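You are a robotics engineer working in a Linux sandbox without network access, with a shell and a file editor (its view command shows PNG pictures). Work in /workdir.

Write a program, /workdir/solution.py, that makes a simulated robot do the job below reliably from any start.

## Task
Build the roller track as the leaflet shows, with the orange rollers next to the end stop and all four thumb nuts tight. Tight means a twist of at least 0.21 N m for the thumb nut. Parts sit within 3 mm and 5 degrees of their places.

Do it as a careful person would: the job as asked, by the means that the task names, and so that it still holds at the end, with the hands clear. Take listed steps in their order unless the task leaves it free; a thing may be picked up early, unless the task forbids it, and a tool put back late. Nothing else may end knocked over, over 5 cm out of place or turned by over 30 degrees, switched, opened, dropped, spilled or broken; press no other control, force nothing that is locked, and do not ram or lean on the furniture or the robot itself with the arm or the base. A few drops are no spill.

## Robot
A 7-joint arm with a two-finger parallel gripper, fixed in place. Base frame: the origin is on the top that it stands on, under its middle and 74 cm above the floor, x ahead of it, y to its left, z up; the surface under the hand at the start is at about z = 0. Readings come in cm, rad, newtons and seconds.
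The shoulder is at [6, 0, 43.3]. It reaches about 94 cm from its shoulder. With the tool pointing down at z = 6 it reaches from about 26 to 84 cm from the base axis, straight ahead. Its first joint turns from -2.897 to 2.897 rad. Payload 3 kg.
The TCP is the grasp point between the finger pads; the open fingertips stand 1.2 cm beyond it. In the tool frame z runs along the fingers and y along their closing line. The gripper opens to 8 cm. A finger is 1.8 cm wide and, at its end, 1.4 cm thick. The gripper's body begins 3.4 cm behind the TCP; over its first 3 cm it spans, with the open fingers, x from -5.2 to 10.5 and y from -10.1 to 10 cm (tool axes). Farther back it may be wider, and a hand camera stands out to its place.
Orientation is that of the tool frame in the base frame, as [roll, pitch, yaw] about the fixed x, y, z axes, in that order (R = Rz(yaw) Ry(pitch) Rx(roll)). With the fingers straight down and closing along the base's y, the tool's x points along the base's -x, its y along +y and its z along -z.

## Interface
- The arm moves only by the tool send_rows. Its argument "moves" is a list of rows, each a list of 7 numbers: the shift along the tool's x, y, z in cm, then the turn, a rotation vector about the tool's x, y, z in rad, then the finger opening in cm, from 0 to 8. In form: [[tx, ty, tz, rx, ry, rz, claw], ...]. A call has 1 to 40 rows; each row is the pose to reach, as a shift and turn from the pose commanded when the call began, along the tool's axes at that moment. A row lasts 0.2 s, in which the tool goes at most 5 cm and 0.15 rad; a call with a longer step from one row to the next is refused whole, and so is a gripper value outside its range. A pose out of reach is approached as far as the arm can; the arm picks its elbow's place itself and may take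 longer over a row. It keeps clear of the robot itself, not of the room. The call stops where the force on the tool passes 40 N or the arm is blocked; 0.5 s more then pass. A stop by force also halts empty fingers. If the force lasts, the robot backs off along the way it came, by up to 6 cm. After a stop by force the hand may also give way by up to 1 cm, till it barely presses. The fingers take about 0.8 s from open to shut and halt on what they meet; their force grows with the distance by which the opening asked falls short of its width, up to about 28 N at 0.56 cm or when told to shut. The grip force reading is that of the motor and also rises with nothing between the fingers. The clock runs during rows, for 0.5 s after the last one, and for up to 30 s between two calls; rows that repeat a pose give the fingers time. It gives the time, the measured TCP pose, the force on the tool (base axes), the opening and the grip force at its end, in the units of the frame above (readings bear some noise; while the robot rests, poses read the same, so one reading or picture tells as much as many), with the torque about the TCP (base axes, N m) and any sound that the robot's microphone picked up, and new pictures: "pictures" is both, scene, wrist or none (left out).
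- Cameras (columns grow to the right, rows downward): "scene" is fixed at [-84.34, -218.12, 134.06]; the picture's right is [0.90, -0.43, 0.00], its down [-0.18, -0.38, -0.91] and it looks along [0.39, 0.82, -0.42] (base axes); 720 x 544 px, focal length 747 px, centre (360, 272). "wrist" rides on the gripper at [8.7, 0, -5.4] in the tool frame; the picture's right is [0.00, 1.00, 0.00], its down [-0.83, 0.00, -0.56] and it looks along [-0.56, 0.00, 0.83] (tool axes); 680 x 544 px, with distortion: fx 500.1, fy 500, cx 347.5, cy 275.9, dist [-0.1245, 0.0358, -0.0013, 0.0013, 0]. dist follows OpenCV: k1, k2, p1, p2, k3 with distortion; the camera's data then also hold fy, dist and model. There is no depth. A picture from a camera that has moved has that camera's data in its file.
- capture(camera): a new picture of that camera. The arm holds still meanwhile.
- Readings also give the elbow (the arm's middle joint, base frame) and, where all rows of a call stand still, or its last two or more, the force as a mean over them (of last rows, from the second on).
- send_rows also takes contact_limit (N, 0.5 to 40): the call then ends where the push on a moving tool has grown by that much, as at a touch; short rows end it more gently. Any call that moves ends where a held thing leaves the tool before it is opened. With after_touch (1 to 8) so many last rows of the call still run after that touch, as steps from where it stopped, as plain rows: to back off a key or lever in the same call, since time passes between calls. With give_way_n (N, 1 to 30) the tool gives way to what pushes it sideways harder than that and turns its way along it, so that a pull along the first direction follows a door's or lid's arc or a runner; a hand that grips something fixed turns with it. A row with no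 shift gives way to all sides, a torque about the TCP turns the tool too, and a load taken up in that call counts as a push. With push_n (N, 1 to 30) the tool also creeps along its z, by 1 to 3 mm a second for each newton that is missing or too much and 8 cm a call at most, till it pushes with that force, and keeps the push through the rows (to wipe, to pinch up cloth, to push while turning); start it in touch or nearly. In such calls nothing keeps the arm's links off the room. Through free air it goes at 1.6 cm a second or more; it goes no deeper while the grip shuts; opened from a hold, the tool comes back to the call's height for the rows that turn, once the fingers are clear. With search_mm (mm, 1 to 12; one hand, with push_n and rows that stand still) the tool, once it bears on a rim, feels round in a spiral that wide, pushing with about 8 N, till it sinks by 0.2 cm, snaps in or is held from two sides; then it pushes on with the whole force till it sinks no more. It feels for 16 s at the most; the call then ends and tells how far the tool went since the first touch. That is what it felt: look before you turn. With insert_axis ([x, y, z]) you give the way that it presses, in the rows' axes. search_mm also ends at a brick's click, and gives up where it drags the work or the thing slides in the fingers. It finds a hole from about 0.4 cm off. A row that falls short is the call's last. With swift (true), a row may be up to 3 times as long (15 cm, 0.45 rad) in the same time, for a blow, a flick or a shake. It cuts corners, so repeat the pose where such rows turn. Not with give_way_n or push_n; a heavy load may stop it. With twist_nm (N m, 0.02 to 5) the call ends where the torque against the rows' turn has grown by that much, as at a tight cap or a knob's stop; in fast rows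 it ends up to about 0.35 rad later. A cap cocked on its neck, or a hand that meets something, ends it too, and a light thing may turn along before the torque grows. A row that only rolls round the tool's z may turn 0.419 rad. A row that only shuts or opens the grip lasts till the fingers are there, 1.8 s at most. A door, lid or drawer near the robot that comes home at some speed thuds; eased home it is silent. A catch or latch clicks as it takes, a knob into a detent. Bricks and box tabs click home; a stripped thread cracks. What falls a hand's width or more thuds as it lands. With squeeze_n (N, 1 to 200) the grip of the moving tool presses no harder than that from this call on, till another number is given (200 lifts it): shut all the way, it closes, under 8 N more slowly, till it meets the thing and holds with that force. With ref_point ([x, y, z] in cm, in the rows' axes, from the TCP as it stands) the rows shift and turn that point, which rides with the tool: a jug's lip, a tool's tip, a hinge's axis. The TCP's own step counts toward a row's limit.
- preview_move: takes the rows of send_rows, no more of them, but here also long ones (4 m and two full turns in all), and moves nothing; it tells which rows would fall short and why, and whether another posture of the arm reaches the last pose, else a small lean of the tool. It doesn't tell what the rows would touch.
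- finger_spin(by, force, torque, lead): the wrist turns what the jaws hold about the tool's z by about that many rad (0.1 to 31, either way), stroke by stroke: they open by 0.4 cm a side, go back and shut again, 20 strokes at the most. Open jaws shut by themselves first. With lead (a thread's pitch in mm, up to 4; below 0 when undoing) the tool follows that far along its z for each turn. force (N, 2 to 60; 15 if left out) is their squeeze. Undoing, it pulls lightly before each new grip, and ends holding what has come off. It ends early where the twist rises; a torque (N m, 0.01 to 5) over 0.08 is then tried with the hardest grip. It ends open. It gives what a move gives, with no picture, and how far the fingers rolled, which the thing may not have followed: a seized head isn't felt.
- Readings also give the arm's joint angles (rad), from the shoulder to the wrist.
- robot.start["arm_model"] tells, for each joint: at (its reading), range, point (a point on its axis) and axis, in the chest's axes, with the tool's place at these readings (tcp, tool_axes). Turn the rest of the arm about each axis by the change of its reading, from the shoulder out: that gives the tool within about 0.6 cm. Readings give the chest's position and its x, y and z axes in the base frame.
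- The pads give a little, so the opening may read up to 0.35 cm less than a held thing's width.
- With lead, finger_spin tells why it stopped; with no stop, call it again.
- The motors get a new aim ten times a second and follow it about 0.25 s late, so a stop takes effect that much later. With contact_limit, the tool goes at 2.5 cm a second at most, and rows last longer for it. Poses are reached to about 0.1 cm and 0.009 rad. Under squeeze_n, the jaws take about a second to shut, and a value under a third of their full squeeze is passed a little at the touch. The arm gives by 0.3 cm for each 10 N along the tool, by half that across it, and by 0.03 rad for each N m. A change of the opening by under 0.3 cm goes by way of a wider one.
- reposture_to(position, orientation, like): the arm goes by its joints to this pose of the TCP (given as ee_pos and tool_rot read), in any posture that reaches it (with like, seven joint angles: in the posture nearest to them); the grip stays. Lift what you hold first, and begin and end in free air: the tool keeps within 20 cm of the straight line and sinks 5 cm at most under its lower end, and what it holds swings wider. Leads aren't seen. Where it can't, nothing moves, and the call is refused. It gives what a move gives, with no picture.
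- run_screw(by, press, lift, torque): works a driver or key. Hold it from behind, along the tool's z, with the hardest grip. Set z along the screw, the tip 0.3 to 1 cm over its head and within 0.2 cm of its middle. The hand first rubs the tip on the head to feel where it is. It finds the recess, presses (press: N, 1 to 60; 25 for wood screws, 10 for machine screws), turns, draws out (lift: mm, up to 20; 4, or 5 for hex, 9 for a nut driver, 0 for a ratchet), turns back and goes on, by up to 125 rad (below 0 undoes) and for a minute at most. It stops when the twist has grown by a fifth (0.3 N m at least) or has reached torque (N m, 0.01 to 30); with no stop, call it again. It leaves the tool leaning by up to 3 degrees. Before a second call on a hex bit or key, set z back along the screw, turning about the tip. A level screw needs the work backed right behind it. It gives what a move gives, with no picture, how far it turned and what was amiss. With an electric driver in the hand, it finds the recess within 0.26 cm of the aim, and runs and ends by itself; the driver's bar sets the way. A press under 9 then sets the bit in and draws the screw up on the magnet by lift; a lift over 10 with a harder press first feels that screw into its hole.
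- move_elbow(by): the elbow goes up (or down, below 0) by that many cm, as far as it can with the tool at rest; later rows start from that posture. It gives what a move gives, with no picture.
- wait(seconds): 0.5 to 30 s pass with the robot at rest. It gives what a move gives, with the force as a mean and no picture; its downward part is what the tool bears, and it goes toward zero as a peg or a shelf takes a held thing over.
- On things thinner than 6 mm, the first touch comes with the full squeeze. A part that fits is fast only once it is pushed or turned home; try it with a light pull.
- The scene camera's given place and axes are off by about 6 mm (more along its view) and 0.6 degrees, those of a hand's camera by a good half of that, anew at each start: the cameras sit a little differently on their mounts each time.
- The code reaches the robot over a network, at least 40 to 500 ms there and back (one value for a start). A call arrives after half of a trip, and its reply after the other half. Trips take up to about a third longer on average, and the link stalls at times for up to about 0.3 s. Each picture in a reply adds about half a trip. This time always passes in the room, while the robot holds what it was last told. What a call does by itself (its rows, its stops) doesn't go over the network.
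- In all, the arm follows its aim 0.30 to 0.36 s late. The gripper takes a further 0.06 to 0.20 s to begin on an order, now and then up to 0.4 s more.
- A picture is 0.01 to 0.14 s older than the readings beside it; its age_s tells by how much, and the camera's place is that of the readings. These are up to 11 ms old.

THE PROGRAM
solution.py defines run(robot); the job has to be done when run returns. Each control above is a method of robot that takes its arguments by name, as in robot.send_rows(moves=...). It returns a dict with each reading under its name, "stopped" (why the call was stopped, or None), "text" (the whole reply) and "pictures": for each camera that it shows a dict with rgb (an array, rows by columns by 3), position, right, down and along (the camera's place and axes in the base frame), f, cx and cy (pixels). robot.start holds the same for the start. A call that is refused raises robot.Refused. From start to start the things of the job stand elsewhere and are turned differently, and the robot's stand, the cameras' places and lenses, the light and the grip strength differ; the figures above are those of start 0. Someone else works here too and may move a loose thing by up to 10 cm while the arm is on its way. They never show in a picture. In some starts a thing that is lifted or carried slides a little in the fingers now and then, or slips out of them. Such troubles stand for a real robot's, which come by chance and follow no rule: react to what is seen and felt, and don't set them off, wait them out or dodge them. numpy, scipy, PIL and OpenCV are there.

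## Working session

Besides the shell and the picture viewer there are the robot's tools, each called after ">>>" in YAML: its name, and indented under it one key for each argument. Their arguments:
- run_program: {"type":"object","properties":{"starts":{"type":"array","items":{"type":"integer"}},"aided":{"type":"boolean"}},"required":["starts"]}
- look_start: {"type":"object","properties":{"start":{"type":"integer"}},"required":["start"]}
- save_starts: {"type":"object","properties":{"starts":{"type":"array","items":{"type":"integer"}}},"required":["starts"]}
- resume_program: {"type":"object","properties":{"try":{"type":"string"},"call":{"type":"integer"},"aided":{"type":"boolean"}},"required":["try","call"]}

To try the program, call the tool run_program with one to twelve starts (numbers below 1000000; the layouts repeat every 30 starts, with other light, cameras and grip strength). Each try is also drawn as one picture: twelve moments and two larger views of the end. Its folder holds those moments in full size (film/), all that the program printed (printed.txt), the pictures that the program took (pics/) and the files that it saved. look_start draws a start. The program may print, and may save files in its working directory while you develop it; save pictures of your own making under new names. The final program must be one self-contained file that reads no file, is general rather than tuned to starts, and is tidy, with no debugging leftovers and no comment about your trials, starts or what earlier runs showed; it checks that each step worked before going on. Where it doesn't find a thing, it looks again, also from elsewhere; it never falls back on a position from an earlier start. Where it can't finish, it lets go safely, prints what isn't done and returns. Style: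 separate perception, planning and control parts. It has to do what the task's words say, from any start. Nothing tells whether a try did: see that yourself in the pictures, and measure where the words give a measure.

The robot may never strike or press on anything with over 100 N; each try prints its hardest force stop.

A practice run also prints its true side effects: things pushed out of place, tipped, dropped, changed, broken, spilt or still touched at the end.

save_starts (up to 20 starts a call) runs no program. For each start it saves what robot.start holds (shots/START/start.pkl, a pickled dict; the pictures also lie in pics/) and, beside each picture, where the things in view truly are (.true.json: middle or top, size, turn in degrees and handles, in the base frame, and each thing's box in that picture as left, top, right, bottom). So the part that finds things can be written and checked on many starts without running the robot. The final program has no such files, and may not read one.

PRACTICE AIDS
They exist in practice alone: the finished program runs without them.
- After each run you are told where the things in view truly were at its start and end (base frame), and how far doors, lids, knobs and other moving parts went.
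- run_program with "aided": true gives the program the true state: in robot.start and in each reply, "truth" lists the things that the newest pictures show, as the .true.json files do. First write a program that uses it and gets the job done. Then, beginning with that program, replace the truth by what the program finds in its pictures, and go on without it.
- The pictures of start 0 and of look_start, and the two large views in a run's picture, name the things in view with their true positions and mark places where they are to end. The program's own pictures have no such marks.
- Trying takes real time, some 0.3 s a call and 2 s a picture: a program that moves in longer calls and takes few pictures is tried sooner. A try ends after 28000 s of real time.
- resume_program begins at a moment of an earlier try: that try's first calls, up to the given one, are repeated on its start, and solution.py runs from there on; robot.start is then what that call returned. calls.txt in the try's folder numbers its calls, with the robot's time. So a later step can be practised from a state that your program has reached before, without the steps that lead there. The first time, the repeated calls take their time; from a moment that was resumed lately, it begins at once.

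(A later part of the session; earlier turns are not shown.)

```bash
cd /workdir; cat src/60_job.py
```

```text
# =============================================================================
# Control: handling the parts
# =============================================================================

SNUG_TWIST, TIGHT_TWIST, AMPLE_TWIST = 0.12, 0.28, 0.4  # N m; tight is above the 0.21 asked for by more than the noise
TIGHTENING_STEP = 0.09
TURNING_HEIGHT = RAIL_TOP + BAR.height + FINGERTIP + 0.35


class Lost(Trouble):
    """A part has to be looked for afresh."""

    def __init__(self, thing, reason="the {} is not where it was"):
        super().__init__(reason.format(thing.kind.name))
        self.thing = thing


class Hands:
    """Takes, sets down, drags and turns single parts."""

    def __init__(self, arm, scout, bench):
        self.arm, self.scout, self.bench = arm, scout, bench
        self.held, self.origin = np.eye(4), None

    @property
    def part(self):
        """The pose of the held part."""
        return self.arm.pose @ self.held

    def _correction(self, thing):
        """How a part lies now against how it was thought to, by a look from close by."""
        kind, before = thing.kind, thing.pose
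        if not self.scout.look_again(thing):
            raise Lost(thing)
        if thing.kind is not kind or not is_small(step_between(before, thing.pose), 0.7, 0.06):
            raise Trouble(f"the {thing.kind.name} has moved")
        return thing.pose @ inverse(before)

    def _look_at_held(self, seat):
        """Corrects the held part's pose; only a part that is to be built in must be seen."""
        found = self.scout.look_at_held(self.arm.load, self.held)
        if found is None and seat.built_in:
            raise Trouble(f"the {seat.kind.name} has slid too far in the fingers")
        self.held = self.held if found is None else found

    def take(self, transfer):
        arm, thing = self.arm, transfer.thing
        arm.travel(transfer.approach, transfer.grip.opening)
        correction = self._correction(thing)
        grip = correction @ transfer.grip.pose
        above = grip @ shift(z=-min(FINGERTIP + thing.kind.height / 2 + 0.4, 5.5))
        if not arm.creep(straight_path(arm.aim, above, 0.5), 8.0):
            arm.settle(above)
            arm.creep(straight_path(arm.aim, grip, 0.35), 8.0)
        if distance(arm.pose, grip) > 0.4:
            raise OutOfReach(transfer.grip.pose)
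        if not arm.grip(thing.kind):
            arm.open_to(transfer.grip.opening)
            raise Lost(thing)
        self.held = in_hand(arm.pose, thing.pose)
        self.origin = Seat("place it came from", thing.kind, self.part, transfer.lift[0][2, 3] - grip[2, 3], False)
        self.bench.loose.remove(thing)
        for corner in transfer.lift:
            arm.move(correction @ corner)
        self._look_at_held(transfer.seat)

    def carry(self, seat):
        """Brings the held part to just above a seat, and returns the pose that it is to have there; or None."""
        for goal in itertools.islice(self.scout.planner().goals(seat, self.held, margin=-0.15), 6):
            if self.scout.travel(lambda planner: planner.carry(seat, goal, self.held, planner.joints, planner.pose)):
                return goal
        return None

    def _lower(self, poses):
        """Takes the held part slowly through some poses until it bears, and tells whether it is about down."""
        tools = [pose @ inverse(self.held) for pose in poses]
        self.arm.settle(tools[0])
        self.arm.creep(tools[1:], 6.0)
        return self.part[2, 3] < poses[-1][2, 3] + 0.55

    def _ease_in(self, seat, goal):
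        """Eases a part that has caught to and fro under a light push, and lowers it further if it then sinks."""
        arm = self.arm
        arm.rub([shift(*(0.18 * side * goal[:3, axis])) @ arm.aim for axis in (1, 0) for side in (-1, 1, 0)], 3.5, 0.08)
        if self.part[2, 3] < goal[2, 3] + seat.entry - 0.5:
            bottom = level(*self.part[:2, 3], goal[2, 3] - 0.3, heading(goal))
            arm.creep(straight_path(arm.aim, bottom @ inverse(self.held), 0.13), 6.0)

    def insert(self, seat, goal):
        """Lowers the held part onto its seat; where it catches, it is lifted and tried afresh."""
        arm = self.arm
        for trial in trial_goals(seat, goal):
            self._look_at_held(seat)
            if not self.scout.planner().has_room(seat, goal @ inverse(self.held), margin=-0.3):
                raise Trouble(f"the {seat.kind.name} has slid too far in the fingers")
            is_down = self._lower(way_in(seat, trial, arm.aim))
            if not is_down and seat.built_in and seat.kind is not STOP:
                self._ease_in(seat, goal)
            self._look_at_held(seat)
            if seat.holds(self.part, 2.5 if seat.kind is STOP else 1.0):
                return
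            tilt = abs(self.part[2, 0] - goal[2, 0])
            arm.move(raised(arm.aim, goal[2, 3] + seat.entry + 0.9 - self.part[2, 3] + 8 * tilt))
        raise Trouble(f"the {seat.kind.name} does not go onto its seat")

    def bring(self, transfer):
        """Takes a part and sets it on a seat, where it is still held."""
        seat = transfer.seat
        self.take(transfer)
        goal = self.carry(seat)
        if goal is None:
            raise OutOfReach(transfer.grip.pose)
        if seat.kind is NUT and seat.built_in:
            self.start_nut(seat, goal)
        else:
            self.insert(seat, goal)
        self.origin = None
        return Thing(seat.kind, goal)

    def let_go(self):
        arm = self.arm
        arm.open_to(release_opening(arm.load) if arm.load else max(arm.opening, min(arm.gap + 0.5, 8.0)))
        arm.retreat(min(6.0, 20.0 - arm.aim[2, 3]))

    def _put_back(self):
        self.arm.move(raised(self.arm.aim, 2.0))
        goal = self.carry(self.origin)
        if goal is not None:
            self.insert(self.origin, goal)
            self.origin = None

    def free(self):
        """Puts a carried part back where it came from or, failing that, down where it is; then draws back."""
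        arm = self.arm
        with suppress(Trouble):
            if arm.load and self.origin:
                self._put_back()
        with suppress(Trouble):
            if arm.load and self.origin:
                arm.creep(straight_path(arm.aim, raised(arm.aim, FINGERTIP - arm.aim[2, 3]), 0.3), 4.0)
        self.let_go()

    def start_nut(self, seat, goal):
        """Sets the held nut on its stud and turns it, until a light pull shows that the thread has taken."""
        arm, on_stud = self.arm, goal[2, 3] + seat.entry - 0.22
        for _ in range(4):
            self._look_at_held(seat)
            self._lower(straight_path(raised(goal, seat.entry + 0.5), raised(goal, 0.1), 0.08))
            if self.part[2, 3] > on_stud:
                arm.feel_for_hole()
            if self.part[2, 3] < on_stud:
                axis = shift(*self.part[:3, 3])
                arm.through([axis @ turn(z=-angle) @ inverse(axis) @ arm.aim
                             for angle in np.linspace(0, FIRST_TURN, 19)[1:]], push_n=3.0)
                if arm.creep(straight_path(arm.aim, raised(arm.aim, 0.6), 0.06), 7.0):
                    return
            arm.move(raised(goal, seat.entry + 1.0) @ inverse(self.held))
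        raise Trouble("the thumb nut does not go onto its stud")

    def _regrip_nut(self, seat, nut):
        """Turns the open hand back as far as it can go and grips the nut; returns how far it can then turn."""
        arm = self.arm
        arm.open_to(release_opening(NUT))
        arm.move(pointing_down(*seat.pose[:2, 3], TURNING_HEIGHT, heading(arm.aim)))
        back = self.scout.planner().stroke(nut, -LONGEST_STROKE)
        if back:
            arm.roll(back)
        arm.settle(pointing_down(*seat.pose[:2, 3], TURNING_HEIGHT, heading(arm.aim)))
        if not arm.grip(NUT, 28.0):
            raise Trouble("the thumb nut is not on its stud")
        stroke = self.scout.planner().stroke(nut, LONGEST_STROKE)
        if stroke < 0.5:
            raise Trouble("the hand has no room to turn the thumb nut")
        return stroke

    def _pull_up(self, stroke):
        """Turns a snug nut on in small steps, and returns the most twist that it has borne over two of them."""
        twists, most = [0.0], 0.0
        while most < AMPLE_TWIST and len(twists) * TIGHTENING_STEP <= min(stroke, 1.8):
            self.arm.roll(TIGHTENING_STEP)
            twists.append(self.arm.twist)
            most = max(most, np.mean(twists[-2:]))
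        return most

    def tighten_nut(self, seat, nut):
        """Runs a nut down in long strokes and, once it is snug, in small steps until the twist is enough."""
        arm, turned, snug = self.arm, 0.0, False
        if not arm.load:
            poses = [pointing_down(*nut.place[:2], TURNING_HEIGHT, yaw) for yaw in np.pi * np.array([1.0, 0.5, 1.5, 0.0])]
            if not any(self.scout.go(raised(pose, 3.0), release_opening(NUT), [pose]) for pose in poses):
                raise Trouble("the hand cannot get at the thumb nut")
        while turned < 2.5 * 2 * np.pi * seat.entry / THREAD_PITCH:
            stroke = self._regrip_nut(seat, nut)
            turned += stroke
            if snug:
                twist = self._pull_up(stroke)
                if twist > TIGHT_TWIST:
                    return
                snug = twist > SNUG_TWIST
            else:
                snug = arm.roll(stroke, 0.25, THREAD_PITCH, twist_nm=0.2) or arm.twist > SNUG_TWIST
        raise Trouble("the thumb nut does not get tight")

    def drag(self, drag):
        """Draws a part over the table, and returns the place where it should be then."""
        arm, thing = self.arm, drag.thing
        arm.travel(drag.approach, 0.0)
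        correction = self._correction(thing)
        touch, step = correction @ drag.touch, drag.end[:3, 3] - drag.touch[:3, 3]
        try:
            arm.settle(touch @ shift(z=-0.7))
        except OutOfReach as trouble:
            raise OutOfReach(drag.touch) from trouble
        if not (arm.creep(straight_path(arm.aim, touch @ shift(z=0.6), 0.12), 5.0) and arm.press(7.0)):
            raise Lost(thing)
        if arm.creep(straight_path(arm.aim, shift(*step) @ arm.aim, 0.3), 20.0):
            self.bench.out_of_reach.append(drag.touch)
        self.bench.loose.remove(thing)
        arm.retreat(4.0)
        return thing.place + step

    def push_leaflet(self):
        """Slides the leaflet back a little, where it leaves no room for the hand over the far rail."""
        for limit in (15.0, 20.0, 25.0):
            push = self.scout.planner().leaflet_push()
            if push is None:
                break
            if not self.scout.go(push[0], 8.0, push[1:]):
                raise OutOfReach(push[0])
            stopped = self.arm.creep(straight_path(*push, 0.25), limit)
            self.arm.move(push[0])
            self.scout.find_leaflet()
            if not stopped:
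                break
        self.bench.leaflet_pushed = True


# =============================================================================
# The job
# =============================================================================

TRIES = 12  # for each seat


class Job:
    def __init__(self, robot):
        self.bench = Bench(Calibration())
        self.arm = Arm(robot, self.bench.calibration)
        self.scout = Scout(self.arm, self.bench)
        self.hands = Hands(self.arm, self.scout, self.bench)

    def build(self):
        """Fills the seats in their order, and looks over the work before it is covered and at the end."""
        self.scout.survey()
        tries = dict.fromkeys(self.bench.seats, TRIES)
        for kinds in ((*ROLLERS, STOP), PARTS):
            while seats := [seat for seat in self.bench.open_seats() if seat.kind in kinds]:
                seat = seats[0]
                if not self.bench.of_kind(seat.kind):
                    self.scout.search()
                if not self.bench.of_kind(seat.kind):
                    raise Trouble(f"no {seat.kind.name} is to be seen")
                if not tries[seat]:
                    raise Trouble(f"the {seat.name} could not be fitted")
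                tries[seat] -= 1
                self._try(seat)
                if seats[-1] in self.bench.built:
                    self._reopen(self.scout.inspect())

    def _try(self, seat):
        """Takes one step towards filling a seat, and sets things right after trouble."""
        try:
            self._advance(seat)
        except Trouble as trouble:
            print(f"Trouble with the {seat.name}: {trouble}.")
            if isinstance(trouble, OutOfReach):
                self.bench.out_of_reach.append(trouble.pose)
            if isinstance(trouble, Lost):
                self.bench.loose.remove(trouble.thing)
                self.bench.mistaken.append(trouble.thing)
            self.hands.free()
            self.scout.search(trouble.thing.place if isinstance(trouble, Lost) else self.hands.part[:3, 3])
            if isinstance(trouble, Slipped):
                self._reopen(self.scout.inspect())

    def _reopen(self, seats):
        """Takes parts that do not sit right for loose ones again, and looks how they lie."""
        for seat in seats:
            print(f"The {seat.name} does not sit right.")
            del self.bench.built[seat]
        for seat in seats:
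            self.scout.search(seat.pose[:3, 3])

    def _advance(self, seat):
        """Does the next thing that a seat needs: fits a part, or first brings one to where it can be taken."""
        bench, hands, planner = self.bench, self.hands, self.scout.planner()
        things = bench.of_kind(seat.kind)
        if seat.kind is BAR and not bench.leaflet_pushed:
            return hands.push_leaflet()
        for thing in filter(seat.has_caught, things):
            return self._finish(seat, thing)
        buried = [nut for nut in bench.of_kind(NUT) if seat.kind in ROLLERS and in_frame(nut.place)]
        step = planner.rescue(buried) or planner.next_step(things, seat)
        if step is None and bench.out_of_reach:
            return bench.out_of_reach.clear()
        if step is None:
            raise Lost(min(things, key=lambda thing: thing.support), "the hand cannot get at the {}")
        if isinstance(step, Drag):
            return self.scout.search(hands.drag(step))
        thing = hands.bring(step)
        if step.seat is seat:
            bench.add(thing)
            return self._finish(seat, thing)
        hands.let_go()
        return self.scout.search(thing.place)

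    def _finish(self, seat, thing):
        """Tightens a part on its seat if it is a nut, lets go of it and checks how it sits."""
        if seat.kind is NUT:
            self.hands.tighten_nut(seat, thing)
        self.hands.let_go()
        self.bench.loose.remove(thing)
        self.bench.built[seat] = thing
        self.bench.out_of_reach.clear()
        if not self.scout.confirms(seat, [self.arm.look()]):
            self._reopen([seat])


def run(robot):
    job = Job(robot)
    try:
        job.build()
    except Trouble as trouble:
        undone = ", ".join(seat.name for seat in job.bench.open_seats()) or "the whole track"
        print(f"Stopped, as {trouble}. Not done: {undone}.")
    else:
        print("The roller track is built.")
```

```bash
cd /workdir; cat src/55_scout.py
```

```text
# =============================================================================
# Control: getting about and looking round
# =============================================================================

OVERVIEW = [(-6, -42), (-6, -21), (-6, 0), (-6, 21), (-6, 42), (-22, 42)]
CLOSER_VIEW = [*[(2, y) for y in range(-45, 50, 15)], *[(-17, y) for y in range(45, -50, -15)],
               (-32, -40), (-32, 35), (-32, 52), (-12, 56)]


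class Scout:
    """Takes the camera round, and keeps the bench up to date with what it shows."""

    def __init__(self, arm, bench):
        self.arm, self.bench = arm, bench

    def planner(self):
        arm = self.arm
        arm.kinematics.base = arm.base
        return Planner(arm.kinematics, self.bench, arm.joints, arm.aim)

    def travel(self, plan, opening=None):
        """Takes the route that plan(planner) gives, or a new one where the arm falls short; tells whether it arrived."""
        for _ in range(4):
            route = plan(self.planner())
            if route is None:
                break
            try:
                self.arm.travel(route, opening)
                return True
            except OutOfReach as trouble:
                self.bench.out_of_reach.append(trouble.pose)
        return False

    def go(self, goal, opening, then=()):
        """Brings the empty hand to a pose, and tells whether it arrived."""
        return self.travel(lambda planner: planner.route(goal, hand(opening), then), opening)

    def look_from(self, poses):
        """A list with the view from the first of the poses that can be reached; else an empty one."""
        return [self.arm.look()] if any(self.go(pose, 8.0) for pose in poses) else []

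    def look_at(self, places, range_):
        return [view for place in places
                for view in self.look_from(viewpoints(np.r_[place, 0][:3], range_, self.arm.mount, self.arm.base))]

    def survey(self):
        """Finds the frame, and then everything round it."""
        self._find_frame()
        views = self.look_at(OVERVIEW, 46)
        frame = fit(FRAME, np.eye(4), views, (1, 1, 0, 0, 0, 0.03), 14)
        self.bench.calibration.base = inverse(frame.pose) @ self.bench.calibration.base
        self.bench.ends = table_ends(views)
        self.find_leaflet()
        self.bench.surveyed = True
        for end, yaw in itertools.product((1, -1), np.pi * np.array([0.5, 1.0, 1.5, 0.0])):
            views += self.look_from([pointing_down(0, end * 17.5, 14, yaw)])
        if calibrate(views) < 0.5:
            raise Trouble("the frame does not look as it should")
        self.bench.seats = seats_in_order(slot_end(views))
        self.find_leaflet()
        self.bench.leaflet_home = self.bench.leaflet.place
        for kind in PARTS:
            for thing in distinct(self._finds([kind], views))[:self.bench.missing(kind)]:
                self.bench.add(thing)
        self.search(untouched=True)

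    def _find_frame(self):
        self.arm.retreat(42 - self.arm.aim[2, 3])
        views = []
        for place in ((38, 0), (32, -28), (32, 28), (52, 0), (10, -42), (10, 42)):
            views += self.look_at([place], 60)
            frame = spot_frame(views) if views else None
            if frame is not None:
                self.bench.calibration.base = inverse(frame)
                self.bench.out_of_reach.clear()
                return
        raise Trouble("the blue frame is nowhere to be seen")

    def find_leaflet(self):
        views = []
        for y, range_, slant in ((0, 42, 0.2), (0, 52, 0.35), (-12, 42, 0.2), (12, 42, 0.2)):
            pose = aimed(pointing_down(0, 0, 0, np.pi) @ turn(y=slant), np.array([14, y, 8]), range_, self.arm.mount)
            views += self.look_from([pose])
            leaflet = find_leaflet(views, FRAME.solids) if views else None
            if leaflet:
                self.bench.leaflet = leaflet
                return
        raise Trouble("the leaflet is nowhere to be seen")

    def _finds(self, kinds, views, askew=False):
        """The plausible new parts that the views show."""
        bench = self.bench
        finds = [thing for kind in kinds for thing in find(kind, views, bench.blockers(), askew)]
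        if kinds[0] in ROLLERS:
            rollers = [thing for thing in (*bench.loose, *bench.built.values()) if thing.kind in ROLLERS]
            finds += find_on_rollers(kinds[0], rollers, views, bench.blockers())
        return list(filter(bench.is_plausible, finds))

    def _bears_out(self, thing):
        """Whether a look from closer by shows a doubtful part too."""
        found = refit(thing, self.look_at([thing.place], 24), self.bench.blockers(), extra_leeway=ASKEW / 2)
        if found is None or found.support < 0.7:
            self.bench.mistaken.append(thing)
        return thing not in self.bench.mistaken

    def _note(self, part, views, untouched):
        """Adds the missing parts of a kind that the views show; once touched, they may lie in any way."""
        bench, found = self.bench, []
        kinds = [part] if untouched else [kind for kind in LOOKS if kind.upright is part]
        for askew in (False,) if untouched else (False, True):
            if sum(map(is_certain, found)) < bench.missing(part):
                found = distinct(found + self._finds(kinds, views, askew))
        for thing in found[:bench.missing(part) + 2]:
            if bench.missing(part) and (is_certain(thing) or self._bears_out(thing)):
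                bench.add(thing)

    def search(self, near=None, untouched=False):
        """Looks for the missing parts: first round a place, then all over the table."""
        rounds = [(OVERVIEW, 50), (CLOSER_VIEW, 33)]
        if near is not None:
            rounds = [([near[:2] + step for step in ((0, 0), (0, -9), (0, 9))], 38), *rounds]
        for places, range_ in rounds:
            if any(map(self.bench.missing, PARTS)):
                views = self.look_at(places, range_)
                for part in PARTS if views else ():
                    self._note(part, views, untouched)
        if any(map(self.bench.missing, PARTS)):
            self.bench.mistaken.clear()

    def look_again(self, thing):
        """Corrects a part's pose by a new picture, and tells whether it was there.

        Seen from the side, a nut also shows which way up it lies.
        """
        views, blockers = [self.arm.look()], self.bench.blockers(thing)
        sight = views[0].eye - thing.place
        from_side = sight[2] < 0.93 * np.linalg.norm(sight)
        kinds = (NUT, NUT_ON_HEAD) if thing.kind in (NUT, NUT_ON_HEAD) and from_side else (thing.kind,)
        fits = [refit(Thing(kind, thing.pose), views, blockers, extra_leeway=ASKEW / 2 * is_askew(thing)) for kind in kinds]
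        for found in distinct(filter(None, fits))[:1]:
            thing.kind, thing.pose = found.kind, found.pose
        return any(fits)

    def look_at_held(self, kind, held):
        """A part's pose in the tool's axes, as a new picture shows it; or None."""
        for _ in range(2):
            found = find_held(kind, held, self.arm.look(), self.bench.blockers())
            if found is not None:
                return found
            self.arm.rest()
        return None

    def confirms(self, seat, views):
        """Whether the part on a seat is seen to sit as it should, in these views or else from elsewhere."""
        thing = self.bench.built[seat]
        for range_ in (None, 26, 34):
            views = self.look_at([thing.place], range_) if range_ else views
            found = refit(thing, views, self.bench.blockers(thing), extra_leeway=ASKEW / 2)
            if found and seat.holds(found.pose):
                return True
        return False

    def inspect(self):
        """Looks over what has been built, and returns the seats whose parts do not sit as they should."""
        views = self.look_at([(0, y, RAIL_TOP) for y in (-15, 0, 15)], 30) if self.bench.built else []
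        return [seat for seat in self.bench.built if not self.confirms(seat, views)]
```

```bash
cd /workdir; cat src/40_plan.py
```

```text
# =============================================================================
# Planning: views, grips and pushes
# =============================================================================

CAMERA_PITCH = 0.598
LEAFLET_BACK, LEAFLET_TRAVEL = 13.7, 4.3
FIRST_TURN, LONGEST_STROKE = 2.5, 5.1
LEANS = (0, -0.25, 0.25, -0.5, 0.5, 0.6, 0.7, 0.8)  # of the hand; above 0 the camera rises
LOW_LEANS = (1.0, 1.15, 1.3)  # to reach under the robot's plate


def aimed(turned, target, range_, mount):
    """The tool pose, turned like this, that has a target in the middle of the picture."""
    camera = turned @ mount
    return shift(*(target - range_ * camera[:3, 2] - camera[:3, 3])) @ turned


def viewpoints(target, range_, mount, base, yaws=(np.pi, 0.0, np.pi / 2, -np.pi / 2)):
    """Tool poses that put a target in the middle of the picture, the steepest views first."""
    outward = np.subtract(target, base[:3, 3]) * [1, 1, 0]
    axis = np.cross(outward / np.linalg.norm(outward), UP)
    for slant, yaw in itertools.product((0.0, 0.25, 0.5, -0.25), yaws):
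        yield aimed(turn(*(slant * axis)) @ pointing_down(0, 0, 0, yaw) @ turn(y=CAMERA_PITCH), target, range_, mount)


@dataclass
class Grip:
    """The tool's pose on a part, the opening on the way there, and how little it is liked."""
    pose: np.ndarray
    opening: float
    cost: float


def grip_on(thing, offset, height, yaw, pitch=0.0, roll=0.0):
    return thing.pose @ pointing_down(offset, 0, height, yaw) @ turn(y=pitch) @ turn(x=roll)


def roller_grips(roller):
    """Beside a close neighbour the opening is narrow, and the hand higher, aside or aslant."""
    return [Grip(grip_on(roller, 0, 0, yaw, roll=roll) @ shift(0, aside, -height), opening,
                 3 * abs(roll) + height + 6 * max(height - 0.7, 0) + 0.1 * (opening < 4))
            for yaw in (np.pi, 0) for roll in np.arange(-5, 6) * 0.11 for height in (0.1, 0.35, 0.7, 1.0, 1.3, 1.7)
            for opening, aside in ((4.6, 0), (3.1, 0), (3.1, -0.1), (3.1, 0.1))]


def stop_grips(stop):
    return [Grip(grip_on(stop, 1.5 * np.cos(yaw), height, yaw), 2.6, height) for yaw in (np.pi, 0) for height in (1.1, 2.0)]


def bar_grips(bar):
    """The grip is off the middle, with the nearer hole in the camera's sight; the cost is the risk of sagging."""
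    return [Grip(grip_on(bar, offset * np.cos(yaw), height, yaw, roll=roll), opening,
                 0.1 * offset * (0.6 * height + 5 * abs(roll)) + 0.2 * (4.2 - opening))
            for offset in (10, 11.5, 13) for height in (0.7, 1.0, 1.25) for yaw in (np.pi, 0)
            for roll in (0, -0.07, 0.07, -0.13, 0.13) for opening in (4.2, 3.0)]


def nut_grips(nut):
    """The pads take the nut between them, with the fingertips just above its lower face."""
    grips = []
    for yaw, pitch, height in itertools.product(np.radians(np.arange(0, 360, 15)), LEANS, (-0.5, -0.1)):
        tips = 0.5 * np.cos(pitch) + 0.9 * abs(np.sin(pitch))
        pose = grip_on(nut, 0, height + tips, yaw, pitch) @ shift(z=0.5 - FINGERTIP)
        grips += [Grip(pose, opening, 3 * abs(pitch) + height + 0.2 * (5 - opening)) for opening in (5.0, 3.5)]
    return grips


def fallen_nut_grips(nut):
    """The more the hand leans, the further it can turn the nut over."""
    grips = []
    for yaw, pitch in itertools.product(np.arange(8) * np.pi / 4 if nut.kind is NUT_ON_HEAD else (0, np.pi), (-0.5, 0.8, 0)):
        tips = 0.5 * np.cos(pitch) + 0.9 * abs(np.sin(pitch))
        pose = grip_on(nut, 0.25 * (nut.kind is NUT_ON_EDGE), max(tips - nut.kind.height / 2 + 0.25, -0.1), yaw, pitch)
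        grips += [Grip(pose @ shift(z=0.5 - FINGERTIP), opening, 0.2 * (5 - opening) + (not pitch)) for opening in (5.0, 3.5)]
    return grips


def flat_stop_grips(stop):
    """The fingertips go down on both sides of the plate, as far as they can and as near to its middle."""
    return [Grip(grip_on(stop, offset, height, yaw, pitch) @ shift(0.9 * np.sign(pitch), 0, -FINGERTIP),
                 8.0, 0.2 * abs(offset) + abs(pitch) + height)
            for offset in np.linspace(-7, 7, 9) for height in (-1.0, -0.5, -0.15) for yaw in (np.pi, 0)
            for pitch in (0, -0.25, 0.25)]


def upended_stop_grips(stop):
    """The hand comes in aslant over a long edge."""
    return [Grip(grip_on(stop, -2.2 * np.cos(yaw), height, yaw, pitch), 2.6, 0.1 * height + abs(pitch - 1.1))
            for yaw in (np.pi, 0) for pitch in (0.8, 1.0, 1.2, 1.4) for height in (3.0, 5.0, 6.9)]


GRIPS = {STEEL_ROLLER: roller_grips, ORANGE_ROLLER: roller_grips, STOP: stop_grips, BAR: bar_grips, NUT: nut_grips,
         NUT_ASLANT: fallen_nut_grips, NUT_ON_EDGE: fallen_nut_grips, NUT_ON_HEAD: fallen_nut_grips,
         FLAT_STOP: flat_stop_grips, UPENDED_STOP: upended_stop_grips}


def release_opening(kind):
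    return min(kind.width + (0.45 if kind in ROLLERS else 0.9), 8.0)


def trial_goals(seat, goal):
    """Where to aim a part in turn while it catches; the stop is tried further and further to its two sides."""
    if seat.kind.upright is STOP:
        thin = goal[:3, seat.kind.solids[0][0][:3, 1].argmax()]
        return [shift(*(offset * thin)) @ goal for offset in (0, 0, 0.12, -0.12, 0.25, -0.25, 0.4, -0.4)]
    return [shift(*offset) @ goal for offset in ((0, 0), (0, 0), (0.13, 0), (-0.13, 0), (0, 0.12), (0, -0.12))]


def way_in(seat, goal, tool):
    """The poses of a part from just above its seat to a little below it."""
    top, bottom = raised(goal, seat.entry + 0.5), raised(goal, -0.3)
    poses = [top, *straight_path(top, bottom, 0.13)]
    if seat.kind is STOP and seat.built_in:
        # One corner goes in first, well clear of the slot's end; that end then guides the other corner in.
        corner = shift(-STOP_SIZE[0] / 2, 0, -STOP.height / 2)
        top, *corners = [goal @ corner @ shift(inward, 0, seat.entry - depth) @ turn(y=-tilt) @ inverse(corner)
                         for inward, depth, tilt in ((0.45, -0.7, 0.12), (0.45, 0.9, 0.12), (0.0, 0.9, 0.12),
                                                     (-0.08, 0.9, 0.06), (-0.11, 1.0, 0.0), (0.0, 1.5, 0.0))]
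        poses = [top, *along(top, [*corners, bottom], 0.13)]
    if seat.kind is BAR and seat.built_in:
        # The bar sways about the stud next to the hand, so that its other hole finds its stud too.
        stud = min((goal @ shift(side * STUD_ALONG) for side in (-1, 1)), key=lambda pose: distance(pose, tool))
        poses[4:20] = [stud @ turn(z=0.008 * np.sin(k * np.pi / 4)) @ inverse(stud) @ pose
                       for k, pose in enumerate(poses[4:20], 1)]
    return poses


@dataclass
class Transfer:
    """How a part gets from where it lies to a seat."""
    thing: Thing
    grip: Grip
    approach: Route
    lift: list
    seat: Seat


@dataclass
class Drag:
    """How a part is drawn over the table by the tips of the shut fingers."""
    thing: Thing
    approach: Route
    touch: np.ndarray
    end: np.ndarray


class Planner:
    """Plans from the arm's present posture, on the bench as it is known."""

    def __init__(self, kinematics, bench, joints, pose):
        self.kinematics, self.bench, self.joints, self.pose = kinematics, bench, joints, pose

    def router(self, solids, without=None):
        return Router(self.kinematics, self.bench, self.joints, solids, without)

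    def route(self, goal, solids, then=()):
        return self.router(solids).route(self.joints, self.pose, goal, then)

    def grips(self, thing, margin=TIGHT, standing_for=None):
        """The grips on a part that touch nothing else, the best first."""
        space, result = Space(self.bench.obstacles(standing_for or thing)), []
        grips = GRIPS[thing.kind](thing)
        for opening in {grip.opening for grip in grips}:
            chosen = [grip for grip in grips if grip.opening == opening]
            poses = [grip.pose for grip in chosen]
            fits = Space(thing.solids).room(poses, PALM) > TIGHT
            rooms = np.minimum(space.room(poses, PALM), space.room([raised(pose, 0.3) for pose in poses], fingers(opening)))
            fits &= space.room(poses, fingers(opening)) > TIGHT
            for grip, room in zip(itertools.compress(chosen, fits), rooms[fits]):
                if room > margin:
                    grip.cost += max(0.0, 0.6 - room) + 0.03 * np.linalg.norm(step_between(self.pose, grip.pose)[3:])
                    result.append(grip)
        return sorted(result, key=lambda grip: grip.cost)

    def has_room(self, seat, tool, without=None, margin=-0.15):
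        """Whether the hand can go down to this pose, and open, with a part for a seat."""
        if seat.built_in and tool[2, 2] > (-0.99 if seat.kind is NUT else -0.95):
            return False
        poses = [raised(tool, rise) for rise in (0.1, 1, 2, 3, 4)]
        return Space(self.bench.obstacles(without)).room(poses, hand(release_opening(seat.kind))).min() > margin

    def goals(self, seat, held, without=None, margin=0.25):
        """The poses of a held part on its seat that leave room for the hand and that the arm reaches."""
        poses = [seat.pose @ turn(z=2 * np.pi * k / seat.kind.symmetry) for k in range(seat.kind.symmetry)]
        for pose in sorted(poses, key=lambda pose: np.linalg.norm(step_between(self.pose, pose @ inverse(held))[3:])):
            tool = pose @ inverse(held)
            if self.has_room(seat, tool, without, margin) and self.kinematics.postures(tool, self.joints):
                yield pose

    def carry(self, seat, goal, held, joints, start, without=None):
        """The route of a held part to just above its seat."""
        tool = goal @ inverse(held)
        above = raised(tool, seat.entry + 0.9)
        then = [tool, tool @ turn(z=FIRST_TURN)] if seat.kind is NUT and seat.built_in else [tool]
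        solids = hand(seat.kind.width) + placed(held, seat.kind.solids)
        return self.router(solids, without).route(joints, start, above, then)

    def transfer(self, things, seats):
        """The best way to bring one of the parts to one of the seats, or None."""
        options = sorted(((thing, grip) for thing in things for grip in self.grips(thing)), key=lambda pair: pair[1].cost)
        effort = 0
        for thing, grip in options:
            held = in_hand(grip.pose, thing.pose)
            targets = list(itertools.islice(((seat, goal) for seat in seats for goal in self.goals(seat, held, thing)), 6))
            if not targets or not self.kinematics.postures(grip.pose, self.joints):
                continue
            lift = self._lift(thing, grip, held)
            for approach, joints in self._approaches(grip.pose, hand(grip.opening), lift, thing) if lift else []:
                for seat, goal in targets:
                    if self.carry(seat, goal, held, joints, lift[-1], thing):
                        return Transfer(thing, grip, approach, lift, seat)
                    effort += 4
            effort += bool(lift)
            if effort > 100:
                break
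        return None

    def _lift(self, thing, grip, held):
        """Corners that take a part up and, where something is above it, out from under that."""
        router = self.router(hand(thing.kind.width) + placed(held, thing.kind.solids), thing)
        free = raised(grip.pose, 3.2 if thing.kind.upright is STOP else 1.2)
        outward = self.kinematics.base[:3, 0]
        for aside in [NOTHING, -4 * grip.pose[:3, 2], *(amount * outward for amount in (2, 4, 7))]:
            corners = [shift(*aside) @ free, shift(*(aside + 7 * UP)) @ free]
            if router.can_leave(free, corners):
                return [free, corners[0], raised(corners[0], 2.0)]
        return None

    def _approaches(self, touch, solids, then, thing):
        """Routes to a pose to look from before the hand goes down, each with the posture at the end of then."""
        router = self.router(solids)
        for rise in (8.0, 5.5, 3.0):
            hover = touch @ shift(z=-rise)
            if self.router(solids, thing).clear(hover, [touch], TIGHT):
                for route in router.routes(self.joints, self.pose, hover, [touch, *then]):
                    yield route, router.follow(route.joints, hover, [touch, *then])

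    def _can_be_taken(self, thing, standing_for, seats, margin=COMFORTABLE):
        """Whether a part that lay like this would have a grip with this much room round it."""
        for grip in self.grips(thing, margin, standing_for)[:12]:
            held = in_hand(grip.pose, thing.pose)
            if (any(True for seat in seats for _ in self.goals(seat, held, standing_for))
                    and all(self.kinematics.postures(grip.pose @ shift(z=-rise), self.joints) for rise in (0, 5.5))):
                return True
        return False

    def _free_places(self, nut):
        """Places on the table, past the ends of the bars, that have room for a nut and the hand; the nearest first."""
        poses = [level(x, side * y, 0.0) for x in (-14, -17, -20) for side in (-1, 1) for y in range(26, 50, 3)]
        rooms = Space(self.bench.obstacles(nut)).room(poses, [box((0, 0, 4), (2, 2, 0))])
        others = Space(self.bench.parts(nut) + self.bench.fixtures).room(poses, [box((0, 0, 0.8), (5, 5, 1), 0.5)])
        reaches = np.linalg.norm([pose[:2, 3] - apply(self.kinematics.base, self.kinematics.points[0])[:2] for pose in poses], axis=1)
        free = itertools.compress(poses, (rooms > 2.9) & (others > 1.5) & (reaches > 36) & (reaches < 68))
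        return sorted(free, key=lambda pose: distance(pose, nut.pose))

    def _parking(self, nut, seats):
        """Places from which a nut, lying as it does, is easy to take on to one of the seats."""
        parked = (Thing(nut.kind, raised(place, LOOKS[nut.kind].usual_height) @ turn(z=quarters * np.pi / 2))
                  for place in self._free_places(nut) for quarters in range(4 if nut.kind.symmetry == 1 else 1))
        handy = (thing for thing in parked if not seats or self._can_be_taken(thing, nut, seats))
        return [Seat("parking place", nut.kind, thing.pose, 0.3, built_in=False) for thing in itertools.islice(handy, 4)]

    def _free_cradles(self, roller):
        """Empty cradles in which a roller has room for the fingers on both sides."""
        rooms = Space(self.bench.parts()).room(self.bench.cradles or [roller.pose], roller.kind.solids)
        return [Seat("empty cradle", roller.kind, pose, 1.5, built_in=False)
                for pose in itertools.compress(self.bench.cradles, rooms > 1.7)]

    def righting(self, thing):
        """Places on which a fallen part stands a quarter turn nearer to upright: on the table, or in its holder."""
        if thing.kind.upright is NUT:
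            height, angle = {NUT_ON_HEAD: (1.45, 1.3), NUT_ON_EDGE: (0.95, 1.3), NUT_ASLANT: (0.8, 0.7)}[thing.kind]
            poses = [level(*place[:2, 3], height, yaw) @ turn(y=-angle)
                     for place in self._free_places(thing)[:7:3] for yaw in np.arange(8) * np.pi / 4]
            return [Seat("parking place", thing.kind, pose, 0.3, built_in=False) for pose in poses]
        holder = self.bench.holder
        if holder is None:
            return []
        if thing.kind is FLAT_STOP:
            holder = raised(holder, (UPENDED_STOP.height - STOP.height) / 2) @ turn(z=np.pi / 2)
        return [Seat("stop's holder", thing.kind, holder @ turn(z=yaw) @ turn(y=-np.pi / 2), 2.5, built_in=False)
                for yaw in (0, np.pi)]

    def next_step(self, things, seat):
        """The transfer of one of the parts to a seat or, failing that, a step that leads to one; or None."""
        upright = [thing for thing in things if thing.kind is seat.kind]
        steps = [(self.transfer, [thing for thing in upright if in_frame(thing.place) or is_askew(thing)], [seat]),
                 (self.transfer, upright, [seat]), (self.rescue, upright, [seat])]
        for thing in (thing for thing in things if thing.kind.fallen_from):
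            steps += [(plan, [thing], self.righting(thing)) for plan in (self.transfer, self.rescue)]
        return next(filter(None, (plan(things, seats) for plan, things, seats in steps)), None)

    def rescue(self, things, seats=()):
        """A way to get at one of the parts in an awkward place: a nut is parked, a roller's neighbour is moved,
        or else the part is dragged."""
        for roller, other in itertools.product(things, self.bench.loose):
            if roller.kind in ROLLERS and other.kind in ROLLERS and 0 < distance(roller.pose, other.pose) < 4:
                transfer = self.transfer([other], self._free_cradles(other))
                if transfer:
                    return transfer
        for nut in (thing for thing in things if thing.kind.upright is NUT):
            parking = self._parking(nut, seats)
            transfer = self.transfer([nut], parking)
            if transfer:
                return transfer
            seats = [*seats, *parking[:1]]
        return self._drag([thing for thing in things if thing.kind.upright is NUT or thing.kind in (BAR, FLAT_STOP)], seats)

    def _drag(self, things, seats):
        """The shortest drag after which one of the parts can be taken, comfortably if that can be; or None."""
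        steps = [np.array([x, y, 0.0]) for x in (0, -1, 1, -2, 2, -3, 3, -4.5, 4.5, -6, 6, 8) for y in range(-18, 19, 3) if x or y]
        for margin, step, thing in itertools.product((COMFORTABLE, 2 * TIGHT), sorted(steps, key=np.linalg.norm), things):
            way = [thing.pose, *straight_path(thing.pose, shift(*step) @ thing.pose),
                   level(*(thing.place + step)[:2], LOOKS[thing.kind].usual_height, heading(thing.pose))]
            rooms = Space(self.bench.obstacles(thing)).room([raised(pose, 0.35) for pose in way], thing.kind.solids)
            free = rooms >= min(rooms[0] - 0.1, 0.3)
            moved = Thing(thing.kind, way[-1] if free[-1] else way[-2])
            if free[:-1].all() and self._can_be_taken(moved, thing, seats, margin):
                drag = self._press(thing, step)
                if drag:
                    return drag
        return None

    def _press(self, thing, step):
        """Where and how the fingertips can press on a part for the whole of a drag."""
        offsets = [offset for offset in (0, -4, 4, -7, 7, -11, 11, -14, 14, -18, 18) if abs(offset) < thing.kind.outline[:, 0].max()]
        options = []
        for offset, yaw, pitch in itertools.product(offsets, np.arange(12) * np.pi / 6, (*LEANS, *LOW_LEANS)):
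            spot = grip_on(thing, offset, thing.kind.height / 2, yaw) @ shift(-0.5 * (pitch in LOW_LEANS))
            touch = spot @ turn(y=pitch) @ shift(0.9 * np.sign(pitch), 0, -FINGERTIP)
            options.append((0.05 * abs(offset) + 2 * abs(pitch), touch))
        poses = np.array([touch for _, touch in options])
        space = Space(self.bench.obstacles(thing))
        rooms = np.min([space.room(shift(*(share * step)) @ poses, hand(0.0)) for share in np.linspace(0, 1, 6)], 0)
        rooms = np.minimum(rooms, Space(thing.solids).room(poses, PALM))
        for _, touch in sorted(itertools.compress(options, rooms > 0.25), key=lambda option: option[0])[:30]:
            end = shift(*step) @ touch
            for approach, _ in self._approaches(touch, hand(0.0), [end, end @ shift(z=-4)], thing):
                return Drag(thing, approach, touch, end)
        return None

    def leaflet_push(self):
        """Tool poses before and after a push with both fingertips that leaves room for the hand on the far rail."""
        leaflet = self.bench.leaflet
        skew = abs(np.sin(heading(leaflet.pose)))
        leeway = self.bench.leaflet_home[0] + LEAFLET_TRAVEL - leaflet.place[0]
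        if leaflet.place[0] - STUD_ALONG * skew > LEAFLET_BACK - 0.4 or leeway < 0.5:
            return None
        height = 7.2
        touch = (level(leaflet.place[0] + height * LEAFLET_RUN / LEAFLET_HEIGHT, leaflet.place[1], height)
                 @ pointing_down(0, 0, 0, np.pi) @ turn(y=-0.35) @ shift(0.9, 0, -FINGERTIP))
        travel = np.clip(LEAFLET_BACK + 0.3 - leaflet.place[0], 0.5, leeway)
        return shift(x=-1.5) @ touch, shift(x=travel) @ touch

    def stroke(self, nut, most):
        """How far the tool can roll about a nut, up to the given angle in its direction."""
        router, joints, angle = self.router(hand(release_opening(NUT)), nut), self.joints, 0.0
        while abs(angle) < abs(most):
            here, angle = self.pose @ turn(z=angle), angle + np.copysign(0.3, most)
            there = self.pose @ turn(z=angle)
            joints = router.follow(joints, here, [there]) if router.clear(here, [there], TIGHT) else None
            if joints is None or self.kinematics.slack(joints) < min(0.15, self.kinematics.slack(self.joints) - 0.03):
                return angle - np.copysign(0.3, most)
        return angle
```

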